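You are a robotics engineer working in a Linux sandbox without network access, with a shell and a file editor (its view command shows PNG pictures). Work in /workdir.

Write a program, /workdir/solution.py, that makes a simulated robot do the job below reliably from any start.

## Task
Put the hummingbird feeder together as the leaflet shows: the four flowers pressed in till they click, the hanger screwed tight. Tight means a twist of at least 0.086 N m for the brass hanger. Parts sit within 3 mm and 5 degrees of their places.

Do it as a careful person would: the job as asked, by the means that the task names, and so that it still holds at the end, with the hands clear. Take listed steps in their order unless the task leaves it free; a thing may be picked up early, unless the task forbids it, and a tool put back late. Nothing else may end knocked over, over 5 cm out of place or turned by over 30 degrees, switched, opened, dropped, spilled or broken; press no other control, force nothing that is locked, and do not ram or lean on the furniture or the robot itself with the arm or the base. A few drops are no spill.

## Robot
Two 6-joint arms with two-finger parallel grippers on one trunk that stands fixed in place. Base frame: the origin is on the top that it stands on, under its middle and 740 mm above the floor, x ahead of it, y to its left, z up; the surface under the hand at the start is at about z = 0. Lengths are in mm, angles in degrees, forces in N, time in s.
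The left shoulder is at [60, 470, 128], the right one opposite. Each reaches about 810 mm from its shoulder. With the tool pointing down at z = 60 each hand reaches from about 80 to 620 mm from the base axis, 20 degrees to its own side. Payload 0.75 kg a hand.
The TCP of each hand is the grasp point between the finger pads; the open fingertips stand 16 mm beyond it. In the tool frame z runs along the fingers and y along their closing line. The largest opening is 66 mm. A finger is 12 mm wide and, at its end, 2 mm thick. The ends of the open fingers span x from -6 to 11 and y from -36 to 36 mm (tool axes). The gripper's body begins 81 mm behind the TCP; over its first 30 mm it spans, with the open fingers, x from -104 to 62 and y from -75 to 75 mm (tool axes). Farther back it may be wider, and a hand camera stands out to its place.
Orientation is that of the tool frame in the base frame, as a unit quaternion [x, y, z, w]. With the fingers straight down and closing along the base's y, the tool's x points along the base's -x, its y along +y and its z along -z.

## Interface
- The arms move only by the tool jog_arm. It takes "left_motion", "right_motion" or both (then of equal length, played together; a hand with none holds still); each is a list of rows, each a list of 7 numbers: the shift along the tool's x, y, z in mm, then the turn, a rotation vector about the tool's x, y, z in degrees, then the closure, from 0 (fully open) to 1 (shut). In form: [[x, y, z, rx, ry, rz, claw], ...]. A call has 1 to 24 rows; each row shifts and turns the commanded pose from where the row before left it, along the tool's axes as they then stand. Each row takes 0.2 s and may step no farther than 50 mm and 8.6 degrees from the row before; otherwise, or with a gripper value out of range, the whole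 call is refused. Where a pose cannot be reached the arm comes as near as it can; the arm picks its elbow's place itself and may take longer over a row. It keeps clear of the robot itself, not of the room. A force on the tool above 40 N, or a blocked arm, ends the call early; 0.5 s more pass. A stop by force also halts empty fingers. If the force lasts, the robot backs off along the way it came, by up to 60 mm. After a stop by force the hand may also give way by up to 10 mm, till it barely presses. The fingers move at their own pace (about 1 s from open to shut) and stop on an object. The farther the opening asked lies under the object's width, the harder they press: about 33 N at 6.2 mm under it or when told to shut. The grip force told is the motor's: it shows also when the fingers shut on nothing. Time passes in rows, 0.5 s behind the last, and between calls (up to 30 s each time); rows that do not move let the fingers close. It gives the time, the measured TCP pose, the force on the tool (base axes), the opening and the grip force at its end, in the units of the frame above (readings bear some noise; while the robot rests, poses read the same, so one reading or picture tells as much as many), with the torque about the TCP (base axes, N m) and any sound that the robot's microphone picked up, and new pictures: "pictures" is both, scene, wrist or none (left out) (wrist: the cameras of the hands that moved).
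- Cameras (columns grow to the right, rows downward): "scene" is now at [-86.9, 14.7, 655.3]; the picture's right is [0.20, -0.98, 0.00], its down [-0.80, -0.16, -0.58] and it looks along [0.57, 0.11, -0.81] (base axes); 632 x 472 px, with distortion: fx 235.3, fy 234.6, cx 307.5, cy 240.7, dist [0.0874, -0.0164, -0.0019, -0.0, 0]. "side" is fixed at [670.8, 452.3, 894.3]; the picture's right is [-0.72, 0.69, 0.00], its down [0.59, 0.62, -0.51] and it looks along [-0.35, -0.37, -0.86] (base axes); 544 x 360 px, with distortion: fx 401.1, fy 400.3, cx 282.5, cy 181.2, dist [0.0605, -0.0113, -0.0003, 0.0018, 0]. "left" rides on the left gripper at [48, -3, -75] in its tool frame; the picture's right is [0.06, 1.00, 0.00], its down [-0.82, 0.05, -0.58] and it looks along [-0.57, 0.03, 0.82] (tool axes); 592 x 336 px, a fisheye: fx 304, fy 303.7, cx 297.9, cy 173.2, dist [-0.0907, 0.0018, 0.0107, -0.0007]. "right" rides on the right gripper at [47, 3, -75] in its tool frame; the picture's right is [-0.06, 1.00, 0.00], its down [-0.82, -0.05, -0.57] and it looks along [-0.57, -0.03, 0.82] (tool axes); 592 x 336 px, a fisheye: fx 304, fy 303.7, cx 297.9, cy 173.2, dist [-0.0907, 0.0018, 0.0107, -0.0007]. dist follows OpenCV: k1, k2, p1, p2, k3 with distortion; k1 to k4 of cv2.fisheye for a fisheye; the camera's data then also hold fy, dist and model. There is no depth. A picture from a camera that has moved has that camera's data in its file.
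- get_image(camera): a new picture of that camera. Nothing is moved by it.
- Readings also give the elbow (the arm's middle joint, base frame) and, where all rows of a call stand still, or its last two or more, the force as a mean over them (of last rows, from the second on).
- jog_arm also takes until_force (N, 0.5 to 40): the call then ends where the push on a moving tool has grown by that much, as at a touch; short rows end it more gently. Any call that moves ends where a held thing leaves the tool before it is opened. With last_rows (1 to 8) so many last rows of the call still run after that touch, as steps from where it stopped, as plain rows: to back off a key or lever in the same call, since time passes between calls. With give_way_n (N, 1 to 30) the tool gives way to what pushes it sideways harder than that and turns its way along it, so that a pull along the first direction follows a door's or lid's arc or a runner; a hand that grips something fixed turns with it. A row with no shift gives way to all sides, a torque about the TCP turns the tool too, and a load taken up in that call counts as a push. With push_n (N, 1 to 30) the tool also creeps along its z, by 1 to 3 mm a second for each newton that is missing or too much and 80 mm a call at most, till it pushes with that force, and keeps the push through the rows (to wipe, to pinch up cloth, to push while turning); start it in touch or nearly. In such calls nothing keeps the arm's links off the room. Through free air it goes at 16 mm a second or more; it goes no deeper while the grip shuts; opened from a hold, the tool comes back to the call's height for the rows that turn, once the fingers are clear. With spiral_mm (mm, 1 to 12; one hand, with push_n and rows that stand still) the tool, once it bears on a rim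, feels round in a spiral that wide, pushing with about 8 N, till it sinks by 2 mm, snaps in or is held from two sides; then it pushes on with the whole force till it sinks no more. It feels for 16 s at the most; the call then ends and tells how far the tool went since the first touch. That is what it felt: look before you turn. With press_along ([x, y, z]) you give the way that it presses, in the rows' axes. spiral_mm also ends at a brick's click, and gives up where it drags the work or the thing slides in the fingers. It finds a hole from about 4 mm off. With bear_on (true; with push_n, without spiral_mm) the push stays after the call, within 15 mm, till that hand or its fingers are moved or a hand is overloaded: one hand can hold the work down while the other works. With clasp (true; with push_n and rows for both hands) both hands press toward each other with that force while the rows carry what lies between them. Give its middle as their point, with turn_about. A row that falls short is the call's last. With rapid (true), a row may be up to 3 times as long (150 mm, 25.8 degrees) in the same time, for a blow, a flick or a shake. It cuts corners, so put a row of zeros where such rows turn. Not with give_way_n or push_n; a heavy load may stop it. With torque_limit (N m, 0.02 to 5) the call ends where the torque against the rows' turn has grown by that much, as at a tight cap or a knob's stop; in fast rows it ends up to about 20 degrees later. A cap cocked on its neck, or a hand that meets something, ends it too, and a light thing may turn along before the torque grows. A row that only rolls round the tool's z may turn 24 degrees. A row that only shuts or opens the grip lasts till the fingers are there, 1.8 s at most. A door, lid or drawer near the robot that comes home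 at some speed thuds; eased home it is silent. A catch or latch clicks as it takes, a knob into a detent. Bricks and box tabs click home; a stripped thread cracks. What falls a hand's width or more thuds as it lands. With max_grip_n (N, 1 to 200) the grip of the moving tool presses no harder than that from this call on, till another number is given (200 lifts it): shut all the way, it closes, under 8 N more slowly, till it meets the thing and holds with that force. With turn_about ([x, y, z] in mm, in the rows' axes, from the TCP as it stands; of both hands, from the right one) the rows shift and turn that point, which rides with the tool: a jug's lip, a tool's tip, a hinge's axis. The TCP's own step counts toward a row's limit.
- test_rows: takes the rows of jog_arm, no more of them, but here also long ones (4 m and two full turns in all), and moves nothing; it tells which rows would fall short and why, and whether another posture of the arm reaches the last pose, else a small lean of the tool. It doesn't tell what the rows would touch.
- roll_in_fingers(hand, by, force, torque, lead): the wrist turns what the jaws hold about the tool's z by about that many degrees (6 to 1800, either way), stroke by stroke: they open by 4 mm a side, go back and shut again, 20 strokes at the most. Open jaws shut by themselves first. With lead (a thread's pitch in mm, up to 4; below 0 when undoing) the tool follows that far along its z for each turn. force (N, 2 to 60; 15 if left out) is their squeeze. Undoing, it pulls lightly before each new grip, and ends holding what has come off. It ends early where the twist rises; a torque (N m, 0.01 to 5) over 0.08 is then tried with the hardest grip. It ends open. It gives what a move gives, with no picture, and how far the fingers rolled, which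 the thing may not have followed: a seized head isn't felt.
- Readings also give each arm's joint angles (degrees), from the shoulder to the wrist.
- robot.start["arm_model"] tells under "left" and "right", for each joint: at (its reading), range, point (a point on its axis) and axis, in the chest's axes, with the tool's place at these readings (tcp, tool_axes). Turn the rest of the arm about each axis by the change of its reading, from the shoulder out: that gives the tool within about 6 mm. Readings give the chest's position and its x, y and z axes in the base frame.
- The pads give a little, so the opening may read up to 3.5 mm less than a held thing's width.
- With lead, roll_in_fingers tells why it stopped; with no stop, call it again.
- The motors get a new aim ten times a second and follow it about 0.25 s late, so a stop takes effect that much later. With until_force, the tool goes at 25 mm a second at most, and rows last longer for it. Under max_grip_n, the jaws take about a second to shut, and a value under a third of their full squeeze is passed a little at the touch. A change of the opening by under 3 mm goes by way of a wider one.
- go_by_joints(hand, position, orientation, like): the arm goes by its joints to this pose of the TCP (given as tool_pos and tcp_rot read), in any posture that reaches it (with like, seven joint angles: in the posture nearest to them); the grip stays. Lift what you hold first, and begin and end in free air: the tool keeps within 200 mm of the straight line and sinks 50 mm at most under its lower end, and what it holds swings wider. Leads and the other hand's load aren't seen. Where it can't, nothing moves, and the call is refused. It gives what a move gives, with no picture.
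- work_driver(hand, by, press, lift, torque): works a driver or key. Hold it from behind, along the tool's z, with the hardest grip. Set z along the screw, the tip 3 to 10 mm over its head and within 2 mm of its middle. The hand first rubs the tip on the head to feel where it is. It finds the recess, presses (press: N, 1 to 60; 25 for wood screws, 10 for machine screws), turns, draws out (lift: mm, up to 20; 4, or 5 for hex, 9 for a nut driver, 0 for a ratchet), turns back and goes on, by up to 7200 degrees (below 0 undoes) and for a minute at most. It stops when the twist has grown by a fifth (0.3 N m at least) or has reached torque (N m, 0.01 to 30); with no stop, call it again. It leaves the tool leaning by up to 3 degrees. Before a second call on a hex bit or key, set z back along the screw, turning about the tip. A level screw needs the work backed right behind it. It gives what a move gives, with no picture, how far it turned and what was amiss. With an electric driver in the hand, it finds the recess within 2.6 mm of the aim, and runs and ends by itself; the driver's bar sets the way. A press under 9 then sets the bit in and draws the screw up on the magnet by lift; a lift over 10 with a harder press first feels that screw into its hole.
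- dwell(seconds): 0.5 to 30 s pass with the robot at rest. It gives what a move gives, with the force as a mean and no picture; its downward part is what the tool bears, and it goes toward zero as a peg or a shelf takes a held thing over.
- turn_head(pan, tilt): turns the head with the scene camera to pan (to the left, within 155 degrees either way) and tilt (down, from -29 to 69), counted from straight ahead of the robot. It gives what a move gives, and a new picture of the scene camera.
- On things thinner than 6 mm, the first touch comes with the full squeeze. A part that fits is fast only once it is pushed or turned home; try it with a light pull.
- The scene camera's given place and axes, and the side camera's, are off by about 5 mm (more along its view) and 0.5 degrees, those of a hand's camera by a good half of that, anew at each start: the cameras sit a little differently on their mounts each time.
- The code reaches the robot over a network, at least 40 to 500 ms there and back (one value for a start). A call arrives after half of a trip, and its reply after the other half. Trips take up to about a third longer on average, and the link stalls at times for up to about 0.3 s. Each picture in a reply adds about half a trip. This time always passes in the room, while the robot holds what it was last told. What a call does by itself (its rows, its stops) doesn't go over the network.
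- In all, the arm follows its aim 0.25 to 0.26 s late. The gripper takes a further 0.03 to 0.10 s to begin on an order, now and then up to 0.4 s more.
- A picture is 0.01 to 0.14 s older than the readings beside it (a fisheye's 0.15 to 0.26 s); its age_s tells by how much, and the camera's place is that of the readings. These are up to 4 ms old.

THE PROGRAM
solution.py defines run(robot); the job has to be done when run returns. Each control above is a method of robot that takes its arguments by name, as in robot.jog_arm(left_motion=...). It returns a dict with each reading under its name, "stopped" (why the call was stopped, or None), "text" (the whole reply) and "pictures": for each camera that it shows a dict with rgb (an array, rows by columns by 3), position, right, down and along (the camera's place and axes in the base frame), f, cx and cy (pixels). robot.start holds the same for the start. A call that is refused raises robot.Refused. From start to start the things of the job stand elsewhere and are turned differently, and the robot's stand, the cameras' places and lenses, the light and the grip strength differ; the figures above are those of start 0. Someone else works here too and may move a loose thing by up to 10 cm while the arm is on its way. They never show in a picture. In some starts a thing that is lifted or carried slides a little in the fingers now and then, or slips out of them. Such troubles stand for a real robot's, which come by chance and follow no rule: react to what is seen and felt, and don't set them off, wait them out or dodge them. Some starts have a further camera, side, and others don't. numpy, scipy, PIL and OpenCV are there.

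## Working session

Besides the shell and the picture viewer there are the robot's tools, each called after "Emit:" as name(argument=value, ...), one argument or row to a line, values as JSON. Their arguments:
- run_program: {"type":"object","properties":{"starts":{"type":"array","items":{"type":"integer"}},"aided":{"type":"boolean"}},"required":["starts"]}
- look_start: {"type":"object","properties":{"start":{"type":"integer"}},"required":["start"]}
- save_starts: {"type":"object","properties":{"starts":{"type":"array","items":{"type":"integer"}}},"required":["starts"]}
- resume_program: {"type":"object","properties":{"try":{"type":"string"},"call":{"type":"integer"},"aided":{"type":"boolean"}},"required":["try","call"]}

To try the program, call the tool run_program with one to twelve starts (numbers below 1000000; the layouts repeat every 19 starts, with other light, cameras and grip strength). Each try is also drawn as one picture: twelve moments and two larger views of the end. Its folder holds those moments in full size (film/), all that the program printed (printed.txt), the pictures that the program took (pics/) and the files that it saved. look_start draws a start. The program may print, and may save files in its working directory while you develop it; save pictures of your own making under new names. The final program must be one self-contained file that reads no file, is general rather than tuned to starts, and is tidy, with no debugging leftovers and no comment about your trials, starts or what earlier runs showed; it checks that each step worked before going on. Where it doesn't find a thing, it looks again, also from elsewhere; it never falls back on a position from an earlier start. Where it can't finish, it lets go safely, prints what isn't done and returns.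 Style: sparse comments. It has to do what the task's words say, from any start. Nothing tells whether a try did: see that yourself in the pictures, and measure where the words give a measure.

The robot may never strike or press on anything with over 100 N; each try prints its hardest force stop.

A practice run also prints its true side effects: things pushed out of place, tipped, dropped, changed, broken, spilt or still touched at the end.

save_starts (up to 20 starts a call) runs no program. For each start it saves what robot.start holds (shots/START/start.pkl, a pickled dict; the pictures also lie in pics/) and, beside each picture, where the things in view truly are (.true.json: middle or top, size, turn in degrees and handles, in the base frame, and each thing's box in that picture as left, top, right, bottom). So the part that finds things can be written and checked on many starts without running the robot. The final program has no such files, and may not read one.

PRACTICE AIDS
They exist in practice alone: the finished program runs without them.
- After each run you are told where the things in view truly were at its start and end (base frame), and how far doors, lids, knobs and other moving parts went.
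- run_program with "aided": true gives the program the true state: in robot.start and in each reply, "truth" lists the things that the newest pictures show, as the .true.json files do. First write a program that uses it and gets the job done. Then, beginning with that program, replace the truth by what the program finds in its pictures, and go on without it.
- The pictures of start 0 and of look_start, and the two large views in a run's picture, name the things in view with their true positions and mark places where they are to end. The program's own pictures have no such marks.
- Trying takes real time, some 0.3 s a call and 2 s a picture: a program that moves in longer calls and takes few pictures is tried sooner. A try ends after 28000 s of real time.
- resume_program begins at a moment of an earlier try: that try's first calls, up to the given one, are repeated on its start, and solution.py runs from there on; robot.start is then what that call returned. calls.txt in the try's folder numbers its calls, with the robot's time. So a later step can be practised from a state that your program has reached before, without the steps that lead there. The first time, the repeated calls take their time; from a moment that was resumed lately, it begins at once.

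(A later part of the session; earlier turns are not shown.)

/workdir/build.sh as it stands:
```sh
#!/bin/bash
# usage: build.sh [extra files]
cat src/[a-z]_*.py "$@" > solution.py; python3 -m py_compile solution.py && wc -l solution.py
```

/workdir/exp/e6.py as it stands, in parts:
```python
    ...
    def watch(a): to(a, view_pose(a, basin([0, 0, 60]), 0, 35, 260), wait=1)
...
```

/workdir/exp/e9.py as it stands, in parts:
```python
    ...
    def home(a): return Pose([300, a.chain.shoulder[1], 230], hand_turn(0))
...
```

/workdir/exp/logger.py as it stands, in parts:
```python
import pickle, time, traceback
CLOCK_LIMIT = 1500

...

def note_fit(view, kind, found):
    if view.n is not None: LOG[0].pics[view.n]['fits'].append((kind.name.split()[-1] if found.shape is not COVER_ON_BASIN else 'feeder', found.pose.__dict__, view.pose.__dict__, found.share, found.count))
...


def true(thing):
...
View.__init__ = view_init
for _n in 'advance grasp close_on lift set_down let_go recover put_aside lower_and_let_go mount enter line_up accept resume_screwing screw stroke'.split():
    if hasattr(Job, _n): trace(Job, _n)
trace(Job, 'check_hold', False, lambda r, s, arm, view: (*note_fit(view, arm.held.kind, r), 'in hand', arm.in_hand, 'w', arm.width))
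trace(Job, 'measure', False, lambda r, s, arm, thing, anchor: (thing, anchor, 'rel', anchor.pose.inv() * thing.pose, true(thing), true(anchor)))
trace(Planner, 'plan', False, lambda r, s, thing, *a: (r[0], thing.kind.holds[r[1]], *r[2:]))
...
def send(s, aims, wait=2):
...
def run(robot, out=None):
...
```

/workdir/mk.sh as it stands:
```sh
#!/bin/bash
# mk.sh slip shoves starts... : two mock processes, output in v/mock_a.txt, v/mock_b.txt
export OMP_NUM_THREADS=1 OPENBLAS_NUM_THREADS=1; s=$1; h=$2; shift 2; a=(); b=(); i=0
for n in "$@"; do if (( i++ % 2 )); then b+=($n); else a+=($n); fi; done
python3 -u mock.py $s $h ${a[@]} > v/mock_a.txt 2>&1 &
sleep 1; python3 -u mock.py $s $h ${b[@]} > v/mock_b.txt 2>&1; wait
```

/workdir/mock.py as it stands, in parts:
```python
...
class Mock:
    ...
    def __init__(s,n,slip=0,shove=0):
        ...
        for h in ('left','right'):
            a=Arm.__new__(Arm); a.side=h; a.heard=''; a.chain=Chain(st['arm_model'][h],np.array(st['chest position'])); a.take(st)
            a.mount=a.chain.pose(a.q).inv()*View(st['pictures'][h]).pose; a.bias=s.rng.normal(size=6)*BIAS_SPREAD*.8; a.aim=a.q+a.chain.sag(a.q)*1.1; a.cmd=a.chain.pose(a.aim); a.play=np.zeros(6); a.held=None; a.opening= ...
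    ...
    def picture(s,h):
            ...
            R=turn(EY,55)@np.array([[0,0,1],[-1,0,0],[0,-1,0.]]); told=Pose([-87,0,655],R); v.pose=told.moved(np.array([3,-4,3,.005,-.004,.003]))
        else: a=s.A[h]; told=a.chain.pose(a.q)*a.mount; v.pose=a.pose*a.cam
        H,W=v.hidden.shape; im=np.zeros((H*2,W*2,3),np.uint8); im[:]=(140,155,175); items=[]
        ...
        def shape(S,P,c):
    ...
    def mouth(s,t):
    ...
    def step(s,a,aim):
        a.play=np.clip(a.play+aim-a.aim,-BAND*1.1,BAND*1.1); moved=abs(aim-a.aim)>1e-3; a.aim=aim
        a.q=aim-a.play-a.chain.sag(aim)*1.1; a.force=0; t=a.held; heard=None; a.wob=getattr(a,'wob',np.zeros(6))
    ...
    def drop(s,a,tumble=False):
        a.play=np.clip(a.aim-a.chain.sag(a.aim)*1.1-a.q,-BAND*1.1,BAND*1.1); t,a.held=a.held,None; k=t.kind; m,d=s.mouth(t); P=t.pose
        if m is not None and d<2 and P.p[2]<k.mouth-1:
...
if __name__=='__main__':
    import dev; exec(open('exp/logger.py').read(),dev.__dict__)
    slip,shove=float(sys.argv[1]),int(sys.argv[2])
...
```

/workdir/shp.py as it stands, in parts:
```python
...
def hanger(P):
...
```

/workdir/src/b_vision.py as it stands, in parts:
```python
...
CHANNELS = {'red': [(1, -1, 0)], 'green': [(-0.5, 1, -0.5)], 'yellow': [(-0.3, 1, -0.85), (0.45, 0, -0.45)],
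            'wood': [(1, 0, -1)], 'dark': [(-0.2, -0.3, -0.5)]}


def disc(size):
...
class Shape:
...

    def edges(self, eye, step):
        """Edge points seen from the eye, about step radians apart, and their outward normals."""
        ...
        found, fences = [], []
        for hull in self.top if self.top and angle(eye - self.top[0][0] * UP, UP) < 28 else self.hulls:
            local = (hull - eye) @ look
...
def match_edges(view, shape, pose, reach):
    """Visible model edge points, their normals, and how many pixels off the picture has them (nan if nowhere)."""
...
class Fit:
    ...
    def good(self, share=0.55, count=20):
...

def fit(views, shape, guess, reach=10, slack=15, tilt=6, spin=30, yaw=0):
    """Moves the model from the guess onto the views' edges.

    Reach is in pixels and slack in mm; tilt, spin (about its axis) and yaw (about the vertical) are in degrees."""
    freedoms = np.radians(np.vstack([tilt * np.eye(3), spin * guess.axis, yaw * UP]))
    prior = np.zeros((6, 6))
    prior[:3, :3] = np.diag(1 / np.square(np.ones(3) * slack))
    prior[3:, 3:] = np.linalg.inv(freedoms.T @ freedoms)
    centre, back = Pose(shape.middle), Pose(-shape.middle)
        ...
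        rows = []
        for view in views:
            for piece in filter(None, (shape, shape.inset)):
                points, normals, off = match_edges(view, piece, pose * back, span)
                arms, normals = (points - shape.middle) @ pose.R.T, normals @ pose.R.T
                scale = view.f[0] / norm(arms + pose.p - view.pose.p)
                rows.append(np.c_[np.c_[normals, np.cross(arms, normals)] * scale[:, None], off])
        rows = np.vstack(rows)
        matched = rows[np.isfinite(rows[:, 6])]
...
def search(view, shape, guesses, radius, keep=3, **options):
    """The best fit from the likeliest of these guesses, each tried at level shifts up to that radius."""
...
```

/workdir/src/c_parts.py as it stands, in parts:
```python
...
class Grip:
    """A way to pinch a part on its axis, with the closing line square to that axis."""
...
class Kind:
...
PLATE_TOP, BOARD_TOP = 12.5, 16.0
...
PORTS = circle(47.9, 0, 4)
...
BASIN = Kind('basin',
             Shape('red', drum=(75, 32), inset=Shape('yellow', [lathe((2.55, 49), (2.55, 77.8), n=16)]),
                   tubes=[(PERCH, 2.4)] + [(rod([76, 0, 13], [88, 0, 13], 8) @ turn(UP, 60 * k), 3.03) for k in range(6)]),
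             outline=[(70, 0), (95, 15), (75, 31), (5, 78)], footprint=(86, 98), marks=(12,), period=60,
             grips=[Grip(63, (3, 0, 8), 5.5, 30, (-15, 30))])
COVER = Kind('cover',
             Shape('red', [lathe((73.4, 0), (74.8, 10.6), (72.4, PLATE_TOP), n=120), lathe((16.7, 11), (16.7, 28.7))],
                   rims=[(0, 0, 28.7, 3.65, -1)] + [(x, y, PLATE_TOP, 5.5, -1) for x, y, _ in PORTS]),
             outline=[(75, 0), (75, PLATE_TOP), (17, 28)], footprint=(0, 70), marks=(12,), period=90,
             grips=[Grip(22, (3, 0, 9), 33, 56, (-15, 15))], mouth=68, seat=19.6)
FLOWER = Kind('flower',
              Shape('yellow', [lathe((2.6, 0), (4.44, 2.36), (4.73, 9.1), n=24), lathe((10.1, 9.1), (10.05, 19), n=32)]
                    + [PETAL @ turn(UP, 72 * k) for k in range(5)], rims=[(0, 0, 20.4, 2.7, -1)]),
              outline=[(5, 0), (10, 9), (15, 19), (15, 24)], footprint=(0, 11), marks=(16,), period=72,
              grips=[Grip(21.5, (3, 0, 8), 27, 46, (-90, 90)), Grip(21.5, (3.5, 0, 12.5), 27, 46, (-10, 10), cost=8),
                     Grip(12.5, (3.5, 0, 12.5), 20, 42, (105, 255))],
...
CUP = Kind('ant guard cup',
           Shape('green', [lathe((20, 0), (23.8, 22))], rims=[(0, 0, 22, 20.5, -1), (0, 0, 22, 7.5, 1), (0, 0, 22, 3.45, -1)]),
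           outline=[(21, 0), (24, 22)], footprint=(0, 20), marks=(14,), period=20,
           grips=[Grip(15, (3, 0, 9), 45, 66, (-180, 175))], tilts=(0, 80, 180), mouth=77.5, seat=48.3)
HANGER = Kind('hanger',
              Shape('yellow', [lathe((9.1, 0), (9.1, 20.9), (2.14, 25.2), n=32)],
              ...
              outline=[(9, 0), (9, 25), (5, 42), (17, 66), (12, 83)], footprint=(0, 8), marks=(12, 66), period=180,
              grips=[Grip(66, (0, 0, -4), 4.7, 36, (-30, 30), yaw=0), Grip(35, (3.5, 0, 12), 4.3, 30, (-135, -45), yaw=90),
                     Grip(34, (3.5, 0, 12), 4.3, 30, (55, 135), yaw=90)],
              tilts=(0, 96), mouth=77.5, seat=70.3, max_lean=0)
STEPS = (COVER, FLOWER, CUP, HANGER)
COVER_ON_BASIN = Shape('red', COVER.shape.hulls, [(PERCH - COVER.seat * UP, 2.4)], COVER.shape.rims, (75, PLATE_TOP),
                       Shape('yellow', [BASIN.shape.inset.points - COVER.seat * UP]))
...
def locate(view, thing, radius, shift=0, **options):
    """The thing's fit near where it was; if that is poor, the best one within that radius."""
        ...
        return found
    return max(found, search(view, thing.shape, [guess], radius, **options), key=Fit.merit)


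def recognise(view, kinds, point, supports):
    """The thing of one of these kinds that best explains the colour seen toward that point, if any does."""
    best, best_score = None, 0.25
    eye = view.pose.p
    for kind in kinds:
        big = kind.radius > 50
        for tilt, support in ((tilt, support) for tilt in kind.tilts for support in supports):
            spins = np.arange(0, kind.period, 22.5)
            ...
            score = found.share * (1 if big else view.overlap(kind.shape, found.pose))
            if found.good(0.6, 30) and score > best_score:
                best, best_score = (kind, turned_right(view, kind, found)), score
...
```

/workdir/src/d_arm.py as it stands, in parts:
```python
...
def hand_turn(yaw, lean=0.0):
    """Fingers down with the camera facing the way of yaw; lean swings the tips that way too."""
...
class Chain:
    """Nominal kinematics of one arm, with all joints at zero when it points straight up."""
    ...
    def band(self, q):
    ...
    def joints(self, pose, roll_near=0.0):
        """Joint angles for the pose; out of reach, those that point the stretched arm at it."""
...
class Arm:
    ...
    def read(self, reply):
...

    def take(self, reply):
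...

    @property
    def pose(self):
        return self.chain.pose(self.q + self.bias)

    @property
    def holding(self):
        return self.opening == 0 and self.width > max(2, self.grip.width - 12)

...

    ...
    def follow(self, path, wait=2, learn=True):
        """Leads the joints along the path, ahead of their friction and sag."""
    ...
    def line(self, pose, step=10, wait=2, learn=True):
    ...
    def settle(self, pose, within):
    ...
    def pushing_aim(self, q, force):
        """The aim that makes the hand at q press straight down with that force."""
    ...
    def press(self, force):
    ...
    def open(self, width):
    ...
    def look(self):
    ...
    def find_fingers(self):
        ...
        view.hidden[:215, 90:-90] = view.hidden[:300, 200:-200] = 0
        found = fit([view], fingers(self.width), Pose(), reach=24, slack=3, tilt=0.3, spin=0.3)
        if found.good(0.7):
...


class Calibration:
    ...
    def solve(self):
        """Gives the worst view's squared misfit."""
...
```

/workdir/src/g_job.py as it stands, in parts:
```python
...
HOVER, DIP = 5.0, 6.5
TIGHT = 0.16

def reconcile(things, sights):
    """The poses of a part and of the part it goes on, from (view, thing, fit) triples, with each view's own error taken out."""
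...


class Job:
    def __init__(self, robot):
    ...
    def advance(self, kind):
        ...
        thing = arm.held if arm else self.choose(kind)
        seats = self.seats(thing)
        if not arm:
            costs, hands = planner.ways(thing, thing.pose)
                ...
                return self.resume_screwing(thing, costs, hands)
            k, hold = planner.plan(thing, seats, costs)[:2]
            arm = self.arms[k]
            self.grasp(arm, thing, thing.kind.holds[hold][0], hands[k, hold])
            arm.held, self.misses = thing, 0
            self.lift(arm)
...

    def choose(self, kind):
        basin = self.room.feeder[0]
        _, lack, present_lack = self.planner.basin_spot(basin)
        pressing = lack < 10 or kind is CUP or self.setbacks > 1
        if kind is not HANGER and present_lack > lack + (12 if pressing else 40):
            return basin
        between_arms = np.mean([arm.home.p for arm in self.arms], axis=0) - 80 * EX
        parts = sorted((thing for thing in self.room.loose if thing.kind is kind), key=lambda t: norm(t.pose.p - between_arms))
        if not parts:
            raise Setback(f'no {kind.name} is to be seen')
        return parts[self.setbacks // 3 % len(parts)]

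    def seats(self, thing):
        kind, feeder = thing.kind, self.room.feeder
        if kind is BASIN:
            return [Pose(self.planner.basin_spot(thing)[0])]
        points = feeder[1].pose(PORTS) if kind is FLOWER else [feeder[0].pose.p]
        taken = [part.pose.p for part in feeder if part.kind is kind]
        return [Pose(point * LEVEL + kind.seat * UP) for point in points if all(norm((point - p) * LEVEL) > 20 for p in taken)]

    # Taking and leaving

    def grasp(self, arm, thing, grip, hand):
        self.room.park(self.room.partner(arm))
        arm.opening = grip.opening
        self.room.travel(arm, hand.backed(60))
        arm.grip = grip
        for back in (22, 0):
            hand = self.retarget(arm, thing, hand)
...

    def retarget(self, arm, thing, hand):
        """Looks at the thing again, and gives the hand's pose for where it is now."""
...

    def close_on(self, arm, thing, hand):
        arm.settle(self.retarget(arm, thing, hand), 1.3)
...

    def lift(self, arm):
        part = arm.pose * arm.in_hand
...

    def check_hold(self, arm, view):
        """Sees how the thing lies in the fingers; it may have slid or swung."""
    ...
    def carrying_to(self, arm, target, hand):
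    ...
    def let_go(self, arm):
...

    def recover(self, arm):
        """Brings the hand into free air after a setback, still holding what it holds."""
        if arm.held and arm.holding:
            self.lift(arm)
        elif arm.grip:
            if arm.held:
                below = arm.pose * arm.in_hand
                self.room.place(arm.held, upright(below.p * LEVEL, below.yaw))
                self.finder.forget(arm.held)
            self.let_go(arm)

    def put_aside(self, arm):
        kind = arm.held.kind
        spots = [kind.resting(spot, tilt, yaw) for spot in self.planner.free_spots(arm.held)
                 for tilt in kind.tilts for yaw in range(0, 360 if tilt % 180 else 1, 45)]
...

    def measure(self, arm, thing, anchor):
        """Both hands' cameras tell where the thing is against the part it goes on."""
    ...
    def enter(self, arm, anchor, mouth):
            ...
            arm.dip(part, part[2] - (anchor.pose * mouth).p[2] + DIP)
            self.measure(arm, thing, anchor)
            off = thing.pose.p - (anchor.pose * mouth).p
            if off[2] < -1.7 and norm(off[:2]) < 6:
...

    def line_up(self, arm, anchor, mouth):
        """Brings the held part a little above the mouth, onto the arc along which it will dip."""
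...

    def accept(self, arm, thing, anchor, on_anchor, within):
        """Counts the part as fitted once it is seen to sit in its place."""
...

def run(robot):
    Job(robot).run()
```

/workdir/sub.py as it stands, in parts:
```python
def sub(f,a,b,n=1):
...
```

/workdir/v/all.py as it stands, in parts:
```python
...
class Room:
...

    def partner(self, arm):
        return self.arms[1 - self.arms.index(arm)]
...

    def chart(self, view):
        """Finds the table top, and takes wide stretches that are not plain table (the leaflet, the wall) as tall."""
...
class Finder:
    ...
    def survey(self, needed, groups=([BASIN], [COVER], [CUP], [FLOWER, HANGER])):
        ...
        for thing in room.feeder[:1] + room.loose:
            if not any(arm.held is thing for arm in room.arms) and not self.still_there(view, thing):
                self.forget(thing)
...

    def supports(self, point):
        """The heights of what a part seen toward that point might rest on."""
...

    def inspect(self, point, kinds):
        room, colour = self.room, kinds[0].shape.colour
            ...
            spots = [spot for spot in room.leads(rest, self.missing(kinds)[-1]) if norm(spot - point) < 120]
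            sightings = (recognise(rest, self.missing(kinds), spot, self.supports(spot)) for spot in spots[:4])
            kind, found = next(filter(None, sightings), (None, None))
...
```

```bash
cd /workdir; cat > /tmp/e2.py <<'EOF'
from sub import *
# vision: pinned height and tilt when only the polished part's top shows
sub('b','''    def edges(self, eye, step):''','''    def shows_top_only(self, eye):
        return self.top and angle(eye - self.top[0][0] * UP, UP) < 28

    def edges(self, eye, step):''')
sub('b','''self.top if self.top and angle(eye - self.top[0][0] * UP, UP) < 28 else self.hulls''','''self.top if self.shows_top_only(eye) else self.hulls''')
sub('b','''def fit(views, shape, guess, reach=10, slack=15, tilt=6, spin=30, yaw=0):
    """Moves the model from the guess onto the views' edges.

    Reach is in pixels and slack in mm; tilt, spin (about its axis) and yaw (about the vertical) are in degrees."""
    freedoms = np.radians(np.vstack([tilt * np.eye(3), spin * guess.axis, yaw * UP]))
    prior = np.zeros((6, 6))
    prior[:3, :3] = np.diag(1 / np.square(np.ones(3) * slack))
''','''def fit(view, shape, guess, reach=10, slack=15, tilt=6, spin=30, yaw=0):
    """Moves the model from the guess onto the view's edges.

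    Reach is in pixels and slack in mm; tilt, spin (about its axis) and yaw (about the vertical) are in degrees."""
    slack = np.ones(3) * slack
    if shape.shows_top_only(guess.inv()(view.pose.p)):
        slack[2] = tilt = FIXED
    freedoms = np.radians(np.vstack([tilt * np.eye(3), spin * guess.axis, yaw * UP]))
    prior = np.zeros((6, 6))
    prior[:3, :3] = np.diag(1 / np.square(slack))
''')
sub('b','''        for view in views:
            for piece in filter(None, (shape, shape.inset)):
                points, normals, off = match_edges(view, piece, pose * back, span)
                arms, normals = (points - shape.middle) @ pose.R.T, normals @ pose.R.T
                scale = view.f[0] / norm(arms + pose.p - view.pose.p)
                rows.append(np.c_[np.c_[normals, np.cross(arms, normals)] * scale[:, None], off])
''','''        for piece in filter(None, (shape, shape.inset)):
            points, normals, off = match_edges(view, piece, pose * back, span)
            arms, normals = (points - shape.middle) @ pose.R.T, normals @ pose.R.T
            scale = view.f[0] / norm(arms + pose.p - view.pose.p)
            rows.append(np.c_[np.c_[normals, np.cross(arms, normals)] * scale[:, None], off])
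''')
sub('b','''            'wood': [(1, 0, -1)], 'dark': [(-0.2, -0.3, -0.5)]}
''','''            'wood': [(1, 0, -1)], 'dark': [(-0.2, -0.3, -0.5)]}
FIXED = 0.02
''')
for f in 'bcdeg': sub(f,'fit([view], ','fit(view, ',0)
# parts
sub('c','''HANGER = Kind('hanger',''','''RING = Grip(66, (0, 0, -4), 4.7, 36, (-30, 30), yaw=0)
HANGER = Kind('hanger',''')
sub('c','''              grips=[Grip(66, (0, 0, -4), 4.7, 36, (-30, 30), yaw=0), Grip(35, (3.5, 0, 12), 4.3, 30, (-135, -45), yaw=90),
                     Grip(34, (3.5, 0, 12), 4.3, 30, (55, 135), yaw=90)],
''','''              grips=[RING, Grip(35, (3.5, 0, 12), 4.3, 30, (-135, -45), yaw=90), Grip(34, (3.5, 0, 12), 4.3, 30, (55, 135), yaw=90)],
''')
sub('c','''STEPS = (COVER,''','''FINGERTIPS = Grip(23, (3.7, 0, 16), 0, 10, (0, 0))
STEPS = (COVER,''')
sub('c','''    return max(found, search(view, thing.shape, [guess], radius, **options), key=Fit.merit)
''','''    spins = range(0, 180, 15) if thing.kind is HANGER and guess.tilt < 20 else [0]
    guesses = [guess * upright([0, 0, 0], spin) for spin in spins]
    return max(found, search(view, thing.shape, guesses, radius, **options), key=Fit.merit)
''')
sub('c','''    """The thing of one of these kinds that best explains the colour seen toward that point, if any does."""''',
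'''    """The thing of one of these kinds that best explains the colour seen toward that point, if any does.

    supports(point, doubt) gives the heights of what it might rest on."""''')
sub('c','''for support in supports):''','''for support in supports(point, 45)):''')
sub('c','''            if found.good(0.6, 30) and score > best_score:''','''            if found.good(0.6, 30) and score > best_score and support in supports(found.pose(kind.shape.middle), 3):''')
# room
sub('e','''    def chart(self, view):''','''    def seats(self, kind):
        points = self.feeder[1].pose(PORTS) if kind is FLOWER else [self.feeder[0].pose.p]
        taken = [part.pose.p for part in self.feeder if part.kind is kind]
        return [Pose(point * LEVEL + kind.seat * UP) for point in points if all(norm((point - p) * LEVEL) > 20 for p in taken)]

    def started(self, thing):
        """True for a flower in a port or the hanger on the rod, which have yet to be made fast."""
        kind, pose = thing.kind, thing.pose
        return (kind in (FLOWER, HANGER) and len(self.feeder) > 1 and pose.tilt < 15 and pose.p[2] < kind.mouth - 2
                and any(norm((pose.p - seat.p) * [1, 1, 0.5]) < 7 for seat in self.seats(kind)))

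    def supports(self, point, doubt):
        outside = self.from_board(point[None])[0] - 4
        heights = [0] * bool(outside > -doubt) + [BOARD_TOP] * bool(outside < doubt)
        if len(self.feeder) > 1 and norm((point - self.feeder[0].pose.p) * LEVEL) < 80 + doubt:
            heights += [FLOWER.mouth, (HANGER.seat if self.feeder[-1].kind is CUP else FLOWER.seat) + 2]
        return heights

    def chart(self, view):''')
between('e','''    def supports(self, point):''','''    def inspect(self''','')
sub('e','''spot, self.supports(spot))''','''spot, room.supports)''')
sub('e','''            if not any(arm.held is thing for arm in room.arms) and not self.still_there(view, thing):''',
'''            if not (any(arm.held is thing for arm in room.arms) or room.started(thing) or self.still_there(view, thing)):''')
# job
between('g','def reconcile','class Job:','''def reconcile(thing, base, sights, tilt):
    """The poses of a part and of the feeder's base, from (view's number, view, part, fit), with each view's own error taken out."""
    centre = thing.pose.p
    spread = [30] * 3 + [np.radians(tilt)] * 3 + [30, 30, 0.2, 0.002, 0.002, 1] + ([1.5] * 3 + [0.007] * 3) * 2
    H, g = np.diag(1 / np.square(spread)), np.zeros(24)
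    for k, view, part, found in sights:
        middle = Pose(part.shape.middle)
        guess = part.pose * middle
        J = np.zeros((6, 24))
        for first in (0 if part is thing else 6, 12 + 6 * k):
            J[:, first:first + 6] = np.eye(6)
            J[:3, first + 3:first + 6] = np.cross(np.eye(3), guess.p - centre).T
        weighted = J.T @ np.linalg.inv(found.spread(view))
        H += weighted @ J
        g += weighted @ guess.error_to(found.pose * middle)
    steps = np.linalg.solve(H, g).reshape(4, 6)
    return [Pose(centre + step[:3], exp(step[3:])) * part.pose.shifted(-centre) for part, step in zip((thing, base), steps)]


def squeezed(grip, in_hand):
    """How a part lies in the hand once the pads have centred it."""
    R = swing(in_hand.axis, in_hand.axis * [1, 0, 1]) @ in_hand.R
    if grip is RING:
        R = swing(R[:, 1], EY * np.sign(R[1, 1])) @ R
    return Pose(in_hand(grip.height * UP) * [1, 0, 1] - grip.height * R[:, 2], R)


''')
between('g','''        seats = self.seats(thing)
''','''            k, hold = planner.plan''','''        seats = [Pose(planner.basin_spot(thing)[0])] if thing.kind is BASIN else room.seats(thing.kind)
        if not arm:
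            costs, hands = planner.ways(thing, thing.pose)
            if room.started(thing):
                return self.make_fast(thing, costs, hands)
''')
sub('g','''            self.grasp(arm, thing, thing.kind.holds[hold][0], hands[k, hold])
''','''            self.reach_for(arm, thing, thing.kind.holds[hold][0], hands[k, hold])
            self.close_on(arm, thing)
''')
between('g','''    def choose(self, kind):''','''    def retarget(self''','''    def choose(self, kind):
        basin = self.room.feeder[0]
        between_arms = np.mean([arm.home.p for arm in self.arms], axis=0) - 80 * EX
        parts = sorted((thing for thing in self.room.loose if thing.kind is kind), key=lambda t: norm(t.pose.p - between_arms))
        for part in filter(self.room.started, parts):
            return part
        _, lack, present_lack = self.planner.basin_spot(basin)
        pressing = lack < 10 or kind is CUP or self.setbacks > 1
        if kind is not HANGER and present_lack > lack + (12 if pressing else 40):
            return basin
        if not parts:
            raise Setback(f'no {kind.name} is to be seen')
        return parts[self.setbacks // 3 % len(parts)]

    # Taking and leaving

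    def reach_for(self, arm, thing, grip, hand):
        self.room.park(self.room.partner(arm))
        arm.opening = grip.opening
        self.room.travel(arm, hand.backed(60))
        arm.grip = grip
        for back in (22, 0):
            hand = self.retarget(arm, thing, hand)
            arm.line(hand.backed(back))
        if grip is not FINGERTIPS:
            arm.settle(self.retarget(arm, thing, hand), 1.3)

''')
between('g','''    def close_on(self''','''    def lift(self''','''    def close_on(self, arm, thing):
        arm.open(0)
        arm.in_hand = squeezed(arm.grip, arm.pose.inv() * thing.pose)
        if abs(arm.width - arm.grip.width + 0.5) > 3.5:
            raise Setback(f'the {thing.kind.name} is not properly gripped')

''')
sub('g','''        found = fit(view, shape, arm.pose * arm.in_hand, tilt=10, spin=10)
        if not found.good(0.75):
''','''        found = fit(view, shape, arm.pose * arm.in_hand, tilt=10, spin=FIXED if arm.grip is RING else 10)
        if not found.good(0.75) and arm.grip is not RING:
''')
between('g','''    def recover(self''','''    def put_aside(self''','''    def recover(self, arm):
        """Brings the hand into free air after a setback, still holding what it carries."""
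        thing = arm.held
        if thing:
            self.room.place(thing, arm.pose * arm.in_hand)
            if not self.room.started(thing):
                if arm.holding:
                    return self.lift(arm)
                self.room.place(thing, upright(thing.pose.p * LEVEL, thing.pose.yaw))
                self.finder.forget(thing)
        if arm.grip:
            self.let_go(arm)

''')
between('g','''    def measure(self''','''    def line_up(self''','''    def watch(self, arm, point):
        """Brings the other hand's camera to look on from the side."""
        self.room.face(self.room.partner(arm), point, 250, 30)

    def measure(self, arm, thing):
        """Both hands' cameras tell where the thing is against the feeder."""
        room, base = self.room, self.room.base
        views = [arm.look(), room.partner(arm).look()]
        if arm.held:
            self.check_hold(arm, views[0])
        tilt = FIXED if thing.kind is HANGER else 10
        sights = []
        for k, whole in enumerate(views):
            view, shift = room.isolate(whole, base), np.zeros(3)
            found = locate(view, base, 25, slack=6, tilt=1.5, spin=10)
            if found.good(0.5, 80):
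                sights.append((k, view, base, found))
                shift = found.pose.p - base.pose.p
            for flower in (part for part in room.feeder if part.kind is FLOWER):
                view = room.isolate(whole, flower)
                found = fit(view, flower.shape, flower.pose.shifted(shift), slack=4, tilt=1.5, spin=5)
                if found.good(0.75, 30):
                    sights.append((k, view, flower, found))
            view = room.isolate(whole, thing)
            found = locate(view, thing, 8, shift * (k or not arm.held), slack=6, tilt=tilt, spin=10)
            if found.good(0.5, 20):
                sights.append((k, view, thing, found))
        for subject in (base, thing):
            if not any(sight[2] is subject for sight in sights):
                if subject is not arm.held:
                    self.finder.forget(subject)
                raise Setback(f'the {subject.kind.name} is not to be seen')
        thing.pose, pose = reconcile(thing, base, sights, 5 * tilt)
        room.place(base, upright(pose.p * LEVEL + base.kind.seat * UP, pose.yaw))
        arm.in_hand = arm.pose.inv() * thing.pose

    def mount(self, arm, seat, hand):
        thing, base = arm.held, self.room.base
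        kind, on_base = thing.kind, base.pose.inv() * seat
        depth = kind.mouth - kind.seat
        self.room.travel(arm, self.carrying_to(arm, seat.shifted((depth + 18) * UP), hand))
        self.watch(arm, seat.p * LEVEL + (0.6 * kind.mouth + 10) * UP)
        self.misses += 1
        arm.heard = ''
        self.enter(arm, on_base.shifted(depth * UP))
        if kind is HANGER:
            return self.screw(arm, thing)
        seat = base.pose * on_base
        arm.line(self.carrying_to(arm, seat.shifted(-UP), arm.pose), 5, learn=False)
        thing.pose = Pose(seat.p, (arm.pose * arm.in_hand).R)
        clicked = self.press_home(arm, thing)
        if kind is FLOWER and not clicked:
            raise Setback('the flower has not clicked')
        self.accept(arm, thing, 4 if clicked else 2.5)

    def press_home(self, arm, thing):
        for force in (9, 12, 15, 18) if thing.kind is FLOWER else [7]:
            if 'snap' not in arm.heard:
                arm.press(force)
        self.let_go(arm)
        return 'snap' in arm.heard

    def enter(self, arm, mouth):
        """Lines the held part up over the mouth and dips it; after a miss it lifts and tries a little aside."""
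        thing, base = arm.held, self.room.base
        for attempt in range(9):
            aside = turn(UP, 137.5 * attempt) @ EX * (0.4 + 0.15 * attempt) * (attempt > 1)
            self.line_up(arm, mouth.shifted(aside))
            before = arm.q
            part = arm.pose(arm.in_hand.p)
            arm.dip(part, part[2] - (base.pose * mouth).p[2] + DIP)
            self.measure(arm, thing)
            off = thing.pose.p - (base.pose * mouth).p
            if off[2] < -1.7 and norm(off[:2]) < 6:
                return
            arm.follow(np.array([np.r_[arm.q[0], before[1] - 0.1, arm.q[2:]]]) + arm.bias, learn=False)
        raise Setback(f'the {thing.kind.name} does not go in')

''')
sub('g','def line_up(self, arm, anchor, mouth):','def line_up(self, arm, mouth):')
sub('g','''            self.measure(arm, thing, anchor)
            target, sinking = anchor.pose * mouth,''','''            self.measure(arm, thing)
            target, sinking = self.room.base.pose * mouth,''')
between('g','''    def accept(self''','''def run(robot)''','''    def accept(self, arm, thing, within):
        """Counts the part as fitted once it is seen to sit in its place."""
        room = self.room
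        self.measure(arm, thing)
        off = min((thing.pose.p - seat.p for seat in room.seats(thing.kind)), key=norm)
        if norm(off[:2]) > max(within, 2.5) or abs(off[2]) > within or thing.pose.tilt > 2 * max(within, 2.2):
            raise Setback(f'the {thing.kind.name} does not sit right')
        thing.pose = upright(thing.pose.p - off, thing.pose.yaw)
        if thing.kind is COVER:
            thing.shape = COVER_ON_BASIN
        room.loose.remove(thing)
        room.feeder.append(thing)
        self.setbacks = 0
        print(f'Fitted the {thing.kind.name}, {norm(off):.1f} mm from its place.')

    def make_fast(self, thing, costs, hands):
        """Goes on with a part that is already in the feeder: screws the hanger, or pushes a flower with the fingertips."""
        hold = thing.kind.holds.index((thing.kind.grips[0], 0))
        k = np.argmin(costs[:, hold])
        if np.isinf(costs[k, hold]):
            raise Setback(f'the {thing.kind.name} is out of reach')
        arm, grip = self.arms[k], RING if thing.kind is HANGER else FINGERTIPS
        arm.heard = ''
        self.reach_for(arm, thing, grip, hand_on(grip, thing.pose, hands.R[k, hold]))
        if thing.kind is HANGER:
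            self.close_on(arm, thing)
            return self.screw(arm, thing)
        clicked = self.press_home(arm, thing)
        self.watch(arm, thing.pose.p)
        self.accept(arm, thing, 4 if clicked else 1.2)

    def screw(self, arm, hanger):
        """Half turns with regrips, pressing down so that the feeder does not turn along."""
        self.room.park(self.room.partner(arm))
        arm.held = None
        for _ in range(14):
            if self.stroke(arm, hanger):
                break
            arm.press(2)
            arm.open(50)
            arm.send([arm.aim - [0, 0, 0, 0, 0, 180]])
            arm.settle(hand_on(RING, hanger.pose, hand_turn(heading(arm.pose.R[:, 1]) - 90)), 1.3)
            self.close_on(arm, hanger)
        else:
            raise Setback('the hanger does not get tight')
        self.let_go(arm)
        self.watch(arm, hanger.pose.p)
        self.accept(arm, hanger, 2.5)

    def stroke(self, arm, hanger):
        """Turns the hanger about its own axis to the wrist's end; True once the twist shows that it is tight."""
        start, roll, done = arm.pose, arm.q[5], 0
        centre = Pose((start * arm.in_hand).p)
        while roll + done < 149:
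            free = min(np.median(self.twists + [0.08] * 3), 0.14)
            seating = np.mean(self.twists[-2:] or 0) > free + 0.06
            step = min(6 if seating else 30, 150 - roll - done)
            angles = np.linspace(done, done + step, int(step / 7.6) + 2)[bool(done):]
            path = arm.chain.joints(centre * Pose(R=turn(UP, -angles)) * centre.inv() * start, roll + angles)
            arm.send([arm.pushing_aim(q, 16 if seating else 12) for q in path - arm.bias], wait=1)
            done, pose = done + step, arm.pose * arm.in_hand
            hanger.pose = upright([*pose.p[:2], np.clip(pose.p[2], HANGER.seat, HANGER.seat + 4)], pose.yaw)
            if not arm.holding:
                raise Setback('the hanger has left the fingers')
            self.twists.append(arm.twist)
            if len(self.twists) > 3 and np.mean(self.twists[-3:]) > free + TIGHT:
                return True
        return False


''')
sub('e','''    def partner(self, arm):''','''    @property
    def base(self):
        """What the next part goes on."""
        return self.feeder[:2][-1]

    def partner(self, arm):''')
sub('exp/logger.py',"CLOCK_LIMIT = 1500","CLOCK_LIMIT = 1100")
sub('exp/logger.py',"advance grasp close_on lift set_down let_go recover put_aside lower_and_let_go mount enter line_up accept resume_screwing screw stroke","advance reach_for close_on lift set_down let_go recover put_aside lower_and_let_go mount enter line_up accept make_fast screw stroke")
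sub('exp/logger.py',"lambda r, s, arm, thing, anchor: (thing, anchor, 'rel', anchor.pose.inv() * thing.pose, true(thing), true(anchor)))","lambda r, s, arm, thing: (thing, s.room.base, 'rel', s.room.base.pose.inv() * thing.pose, true(thing), true(s.room.base)))")
sub('mock.py',"a.heard=''; a.chain=Chain(st['arm_model'][h],np.array(st['chest position'])); a.take(st)","a.heard=''; a.chain=Chain(st['arm_model'][h],np.array(st['chest position'])); a.read(st)")
sub('mock.py',"a.play=np.clip(a.play+aim-a.aim,-BAND*1.1,BAND*1.1)","a.play=np.clip(a.play+aim-a.aim,-a.chain.band(aim)*1.15,a.chain.band(aim)*1.15)")
sub('mock.py',"a.q,-BAND*1.1,BAND*1.1)","a.q,-a.chain.band(a.aim)*1.15,a.chain.band(a.aim)*1.15)")
sub('mock.py',"told=a.chain.pose(a.q)*a.mount;","told=(a.chain.pose(a.q)*a.mount).shifted([1.2,-1,.6]);")
EOF
python3 /tmp/e2.py && ./build.sh exp/logger.py && time ./mk.sh 0 0 0 1 2 3 4 5; cat v/mock_a.txt v/mock_b.txt | grep -v grasp | cut -c1-150
```

```text
1847 solution.py
== start 0
   put basin tilt 0 low -0.1 [166.47 -69.23   0.  ]
Fitted the cover, 0.6 mm from its place.
Fitted the flower, 0.2 mm from its place.
   put basin tilt 0 low -0.1 [216.91   0.66   0.  ]
Fitted the flower, 0.1 mm from its place.
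Fitted the flower, 0.2 mm from its place.
Fitted the flower, 0.2 mm from its place.
Fitted the ant guard cup, 0.0 mm from its place.
Setback: the hanger does not go in
Setback: the hanger does not go in
   put hanger tilt 0 low 0.0 [ 187.38 -274.64    0.  ]
Setback: the hanger does not go in
Setback: the hanger does not go in
   put hanger tilt 0 low 0.0 [ 194.28 -273.79    0.  ]
ne 114, in send
  File "/workdir/v/all.py", line 752, in send
    reply = self.robot.jog_arm(**{self.side + '_motion': rows[first:first + 24]})
  File "<string>", line 14, in call
TimeoutError: clock

== end 0 on 8 turned 346 clock 1101 calls 488 pics 386 real 101 bias err 0.48
== start 2
   put basin tilt 0 low 0.5 [219.43  31.13   0.  ]
Fitted the cover, 0.1 mm from its place.
Fitted the flower, 0.1 mm from its place.
   put basin tilt 1 low -0.3 [220.85   7.21   0.  ]
   put flower tilt 100 low 0.1 [432.19  80.72   0.  ]
Fitted the flower, 0.1 mm from its place.
Fitted the flower, 0.1 mm from its place.
Fitted the flower, 0.2 mm from its place.
Fitted the ant guard cup, 0.1 mm from its place.
   TOUCH 195 right hanger -15.1 [ 399.53 -276.89   82.15] None
Setback: the hanger is not properly gripped
Setback: the hanger does not go in
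Setback: the hanger does not go in
   put hanger tilt 1 low -0.1 [ 192.05 -274.62    0.  ]
   TOUCH 389 right hanger -13.4 [ 190.18 -278.99   63.93] None
Setback: the hanger is not properly gripped
   TOUCH 390 right hanger -13.3 [ 190.22 -279.18   64.21] None
Fitted the hanger, 0.2 mm from its place.
The feeder is put together.
== end 2 on 8 turned 1631 clock 1102 calls 516 pics 309 real 90 bias err 0.4
== start 4
   put basin tilt 0 low 0.8 [220.6    0.75   0.  ]
Fitted the cover, 0.1 mm from its place.
Fitted the flower, 0.1 mm from its place.
Fitted the flower, 0.2 mm from its place.
Fitted the flower, 0.1 mm from its place.
Fitted the flower, 0.2 mm from its place.
Fitted the ant guard cup, 0.1 mm from its place.
   TOUCH 163 right table -11.6 [ 321.2  -430.89   17.97] hanger
   put hanger tilt 0 low 0.0 [ 188.89 -298.8     0.  ]
Setback: the hanger does not go in
Fitted the hanger, 0.3 mm from its place.
The feeder is put together.
== end 4 on 8 turned 1636 clock 784 calls 358 pics 185 real 54 bias err 0.52
== start 1
   put basin tilt 1 low -0.5 [211.57  17.06   0.  ]
Fitted the cover, 0.2 mm from its place.
Fitted the flower, 0.0 mm from its place.
Fitted the flower, 0.1 mm from its place.
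Fitted the flower, 0.3 mm from its place.
Fitted the flower, 0.2 mm from its place.
Fitted the ant guard cup, 0.1 mm from its place.
Setback: the hanger does not go in
Setback: the hanger does not go in
   put hanger tilt 1 low -0.0 [ 189.28 -274.72    0.  ]
Fitted the hanger, 0.2 mm from its place.
The feeder is put together.
== end 1 on 8 turned 1631 clock 943 calls 425 pics 278 real 74 bias err 0.47
== start 3
   put basin tilt 0 low 0.1 [272.74 -90.19   0.  ]
Fitted the cover, 0.3 mm from its place.
Fitted the flower, 0.4 mm from its place.
Fitted the flower, 0.2 mm from its place.
   put basin tilt 1 low -0.2 [218.98 -29.01   0.  ]
Fitted the flower, 0.2 mm from its place.
Fitted the flower, 0.2 mm from its place.
Fitted the ant guard cup, 0.1 mm from its place.
Setback: the hanger does not go in
Setback: the hanger does not go in
   put hanger tilt 0 low 0.0 [ 189.53 -256.05    0.  ]
Setback: the hanger does not go in
   put hanger tilt 1 low 77.4 [222.57 -32.1    0.  ]
Setback: the hanger is not properly gripped
Setback: the hanger is not where it was
Setback: the hanger is not where it was
Setback: the hanger is not where it was
Setback: the hanger is not where it was
Not done: hanger
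== end 3 on 7 turned 0 clock 1010 calls 436 pics 325 real 91 bias err 0.82
== start 5
   put basin tilt 1 low -0.2 [221.3    8.79   0.  ]
Fitted the cover, 0.6 mm from its place.
   put flower tilt 100 low 0.2 [453.05  40.89   0.  ]
Fitted the flower, 0.2 mm from its place.
Fitted the flower, 0.2 mm from its place.
Fitted the flower, 0.1 mm from its place.
Fitted the flower, 0.2 mm from its place.
Fitted the ant guard cup, 0.0 mm from its place.
Setback: the hanger does not go in
Fitted the hanger, 0.1 mm from its place.
The feeder is put together.
== end 5 on 8 turned 1644 clock 774 calls 346 pics 187 real 59 bias err 0.51
real	4m5.514s
user	7m39.846s
sys	0m5.685s
```

```bash
cd /workdir; n=$(grep -n "advance hanger" v/m0/notes.txt | head -1 | cut -d: -f1); sed -n "$n,+75p" v/m0/notes.txt | cut -c1-190
```

```text
[270 431s p108] advance hanger
[270 431s p108]  survey hanger
[271 435s p108]   travel -> right <300.1 -470.1 228.1 y180 t180.0> err [-1.   0.4 -1.1  0.   0.4 -0.1] [  2.4 -22.2 113.2   1.9  91.2   1. ]
[272 440s p108]   travel -> left <300.1 469.9 228.1 y180 t180.0> err [ 0.7  0.   0.8 -0.  -0.2  0.2] [ -0.6 -22.5 112.   -0.2  91.   -1.3]
[273 441s p109]  basin_spot -> [220.   0.   0.] 0.00 0.00
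[273 441s p109]  plan -> 1 (grip66 0) <220.7 -1.6 70.3 y0 t0.0> <220.7 -1.6 132.3 y-105 t180.0> True
[273 441s p109]  reach_for right hanger<263.6 -158.4 1.4 y61 t0.5> grip66 <264.2 -158.2 63.4 y-119 t180.0>
[274 444s p109]   travel -> right <264.2 -158.2 123.4 y-119 t180.0> err [ 0.4  0.6  0.2  0.2 -0.1 -0.1] [ 59.2   6.  103.7   1.9  72.   -2.9]
[275 444s p110]   locate -> p110 hanger fit<263.8 -159.1 1.4 y64 t0.5> 0.75/43
[276 447s p110]   line -> right <264.3 -158.9 85.4 y-116 t180.0> err [ 0.5  1.   1.3  0.3 -0.1 -0.1] F [0 0 0]
[277 447s p111]   locate -> p111 hanger fit<263.2 -159.8 1.4 y65 t0.5> 0.72/73
[278 449s p111]   line -> right <263.8 -159.7 63.4 y-115 t180.0> err [ 0.8  0.8  0.2  0.2 -0.3  0.1] F [0 0 0]
[279 449s p112]   locate -> p112 hanger fit<262.8 -160.9 1.4 y65 t0.5> 0.61/60
[280 451s p112]   line -> right <263.4 -160.8 63.4 y-115 t180.0> err [-1.5 -0.8 -0.  -0.4  0.3  0.1] F [0 0 0]
[281 452s p112]   line -> right <263.4 -160.8 63.4 y-115 t180.0> err [ 0.   0.3 -0.3 -0.1 -0.   0.2] F [0 0 0]
[281 452s p112]  close_on right hanger<262.8 -160.9 1.4 y65 t0.5>
[282 453s p112]   open -> right 0 4.70
[282 453s p112]  lift right
[283 455s p112]   line -> right <263.4 -160.4 83.1 y-115 t179.9> err [ 0.5 -0.7 -1.  -0.  -0.  -0.1] F [0 0 0]
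[284 455s p113]  check_hold -> p113 hanger fit<265.5 -163.1 20.3 y65 t0.4> 0.79/49 in hand <1.1 -2.2 61.7 y-180 t179.7> w 4.70
[284 455s p113]  plan -> 1 (grip66 0) <220.7 -1.6 70.3 y0 t0.0> <220.7 -1.6 132.3 y-105 t180.0> True
[284 455s p113]  mount right <220.7 -1.6 70.3 y0 t0.0> <220.7 -1.6 132.3 y-105 t180.0>
[285 458s p113]   travel -> right <218.8 -0.3 157.2 y-105 t179.7> err [ 0.2 -0.1  2.1  0.2 -0.1 -0. ] [73.7 28.5 63.3  1.8 89.6 -2.8]
[286 463s p113]   travel -> left <258.9 174.8 132.4 y79 t135.0> err [ 1.   0.5  1.  -0.1 -0.2  0.2] [-35.1  -7.5 128.9 -55.5  53.1  98.9]
[286 463s p113]   enter right <0.0 -0.0 57.9 y75 t0.0>
[286 463s p113]    line_up right <0.0 -0.0 57.9 y75 t0.0>
[288 463s p115]      check_hold -> p114 hanger fit<221.0 -1.5 97.6 y75 t0.2> 0.84/51 in hand <1.2 -2.2 61.7 y-180 t179.7> w 4.70
[288 463s p115]      locate -> p114 cover fit<220.8 0.7 19.6 y-74 t0.0> 0.97/286
[288 463s p115]      locate -> p114 hanger fit<221.0 -1.5 97.6 y75 t0.2> 0.84/51
[288 463s p115]      locate -> p115 cover fit<218.1 0.6 20.1 y-77 t0.1> 0.96/259
[288 463s p115]      locate -> p115 hanger fit<220.3 8.5 97.3 y75 t0.2> 1.00/76
[288 463s p115]     measure -> hanger<219.9 -0.8 95.8 y75 t0.2> cover<219.4 0.8 19.6 y-75 t0.0> rel <1.6 -0.0 76.2 y150 t0.2>  
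[289 466s p115]     line -> right <218.8 1.8 146.0 y-105 t179.7> err [-0.1 -1.   0.3 -0.3  0.1  0.1] F [0 0 0]
[291 466s p117]      check_hold -> p116 hanger fit<220.7 -0.4 82.8 y75 t0.3> 0.82/50 in hand <0.6 -2.2 63.5 y-180 t179.7> w 4.70
[291 466s p117]      locate -> p116 cover fit<220.7 0.8 19.5 y-75 t0.2> 0.97/293
[291 466s p117]      locate -> p116 hanger fit<220.6 -0.3 82.8 y75 t0.3> 0.82/51
[291 466s p117]      locate -> p117 cover fit<218.1 0.6 20.2 y-78 t0.1> 0.96/260
[291 466s p117]      locate -> p117 hanger fit<219.8 8.5 84.4 y75 t0.3> 0.99/74
[291 466s p117]     measure -> hanger<219.3 -0.1 82.5 y75 t0.3> cover<219.4 0.8 19.6 y-75 t0.0> rel <0.8 -0.3 62.9 y150 t0.3>  
[294 471s p117]     nudge -> right [0.3 1.3 0. ] [-0.1 -0.6  0. ]
[295 473s p117]    dip -> right 11.47 [ 0.3  1.5 -5.6] F [0.  0.  4.2]
[297 473s p119]     check_hold -> p118 hanger fit<221.2 1.9 76.8 y75 t0.6> 0.84/51 in hand <0.5 -2.2 63.8 y-180 t179.7> w 4.70
[297 473s p119]     locate -> p118 cover fit<220.6 0.8 19.5 y-75 t0.3> 0.97/297
[297 473s p119]     locate -> p118 hanger fit<221.2 1.9 76.8 y75 t0.6> 0.84/51
[297 473s p119]     locate -> p119 cover fit<218.1 0.7 20.2 y-76 t0.1> 0.96/260
[297 473s p119]     locate -> p119 hanger fit<220.7 12.2 79.0 y75 t0.6> 0.99/75
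[297 473s p119]    measure -> hanger<219.9 2.2 76.6 y75 t0.6> cover<219.4 0.8 19.6 y-75 t0.0> rel <-1.2 0.8 57.0 y150 t0.6>  
[298 475s p119]    line_up right <0.0 -0.0 57.9 y75 t0.0>
[300 475s p121]      check_hold -> p120 hanger fit<221.1 1.5 81.5 y75 t0.1> 0.85/52 in hand <0.4 -2.2 64.1 y-180 t179.7> w 4.70
[300 475s p121]      locate -> p120 cover fit<220.8 0.7 19.5 y-74 t0.2> 0.98/293
[300 475s p121]      locate -> p120 hanger fit<221.1 1.5 81.5 y75 t0.1> 0.84/51
[300 475s p121]      locate -> p121 cover fit<218.1 0.6 20.1 y-78 t0.1> 0.96/256
[300 475s p121]      locate -> p121 hanger fit<219.9 8.8 83.4 y75 t0.1> 1.00/75
[300 475s p121]     measure -> hanger<219.7 1.5 81.7 y75 t0.1> cover<219.5 0.8 19.6 y-75 t0.0> rel <-0.6 0.5 62.1 y150 t0.1>  
[301 478s p121]    dip -> right 10.68 [-0.3 -0.6 -5. ] F [0.  0.  3.1]
[303 478s p123]     check_hold -> p122 hanger fit<220.8 0.8 76.7 y75 t0.7> 0.85/52 in hand <0.4 -2.2 63.9 y-180 t179.7> w 4.70
[303 478s p123]     locate -> p122 cover fit<220.8 0.7 19.5 y-75 t0.1> 0.97/293
[303 478s p123]     locate -> p122 hanger fit<220.8 0.8 76.7 y75 t0.7> 0.84/51
[303 478s p123]     locate -> p123 cover fit<218.1 0.6 20.1 y-76 t0.1> 0.96/255
[303 478s p123]     locate -> p123 hanger fit<220.2 10.8 78.9 y75 t0.7> 0.99/75
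[303 478s p123]    measure -> hanger<219.5 1.0 76.6 y75 t0.7> cover<219.5 0.8 19.6 y-75 t0.0> rel <-0.2 0.1 57.0 y150 t0.7>  
[304 480s p123]    line_up right <0.1 -0.7 57.9 y75 t0.0>
[306 480s p125]      check_hold -> p124 hanger fit<221.1 0.0 80.5 y75 t0.3> 0.85/52 in hand <0.4 -2.2 64.1 y-180 t179.7> w 4.70
[306 480s p125]      locate -> p124 cover fit<220.8 0.9 19.5 y-75 t0.2> 0.97/294
[306 480s p125]      locate -> p124 hanger fit<221.1 0.0 80.5 y75 t0.3> 0.85/52
[306 480s p125]      locate -> p125 cover fit<218.1 0.6 20.2 y-78 t0.1> 0.96/259
[306 480s p125]      locate -> p125 hanger fit<220.2 8.8 82.7 y75 t0.3> 0.99/73
[306 480s p125]     measure -> hanger<219.7 0.1 80.7 y75 t0.3> cover<219.5 0.8 19.6 y-75 t0.0> rel <0.8 0.1 61.1 y150 t0.3>  
[309 485s p125]     nudge -> right [-0.8  0.8  0. ] [-0.4 -0.8  0.1]
[310 487s p125]    dip -> right 9.73 [ 0.5  2.  -4. ] F [0.  0.  3.4]
[312 487s p127]     check_hold -> p126 hanger fit<220.4 2.0 76.7 y75 t0.6> 0.85/52 in hand <0.4 -2.2 63.9 y-180 t179.7> w 4.70
[312 487s p127]     locate -> p126 cover fit<220.7 0.7 19.5 y-75 t0.2> 0.97/295
[312 487s p127]     locate -> p126 hanger fit<220.4 2.0 76.7 y75 t0.6> 0.84/51
[312 487s p127]     locate -> p127 cover fit<218.1 0.6 20.2 y-78 t0.1> 0.96/259
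[312 487s p127]     locate -> p127 hanger fit<219.6 11.3 78.7 y75 t0.6> 0.99/75
[312 487s p127]    measure -> hanger<219.1 2.3 76.5 y75 t0.6> cover<219.4 0.8 19.6 y-75 t0.0> rel <-1.5 0.0 56.9 y150 t0.6>  
```

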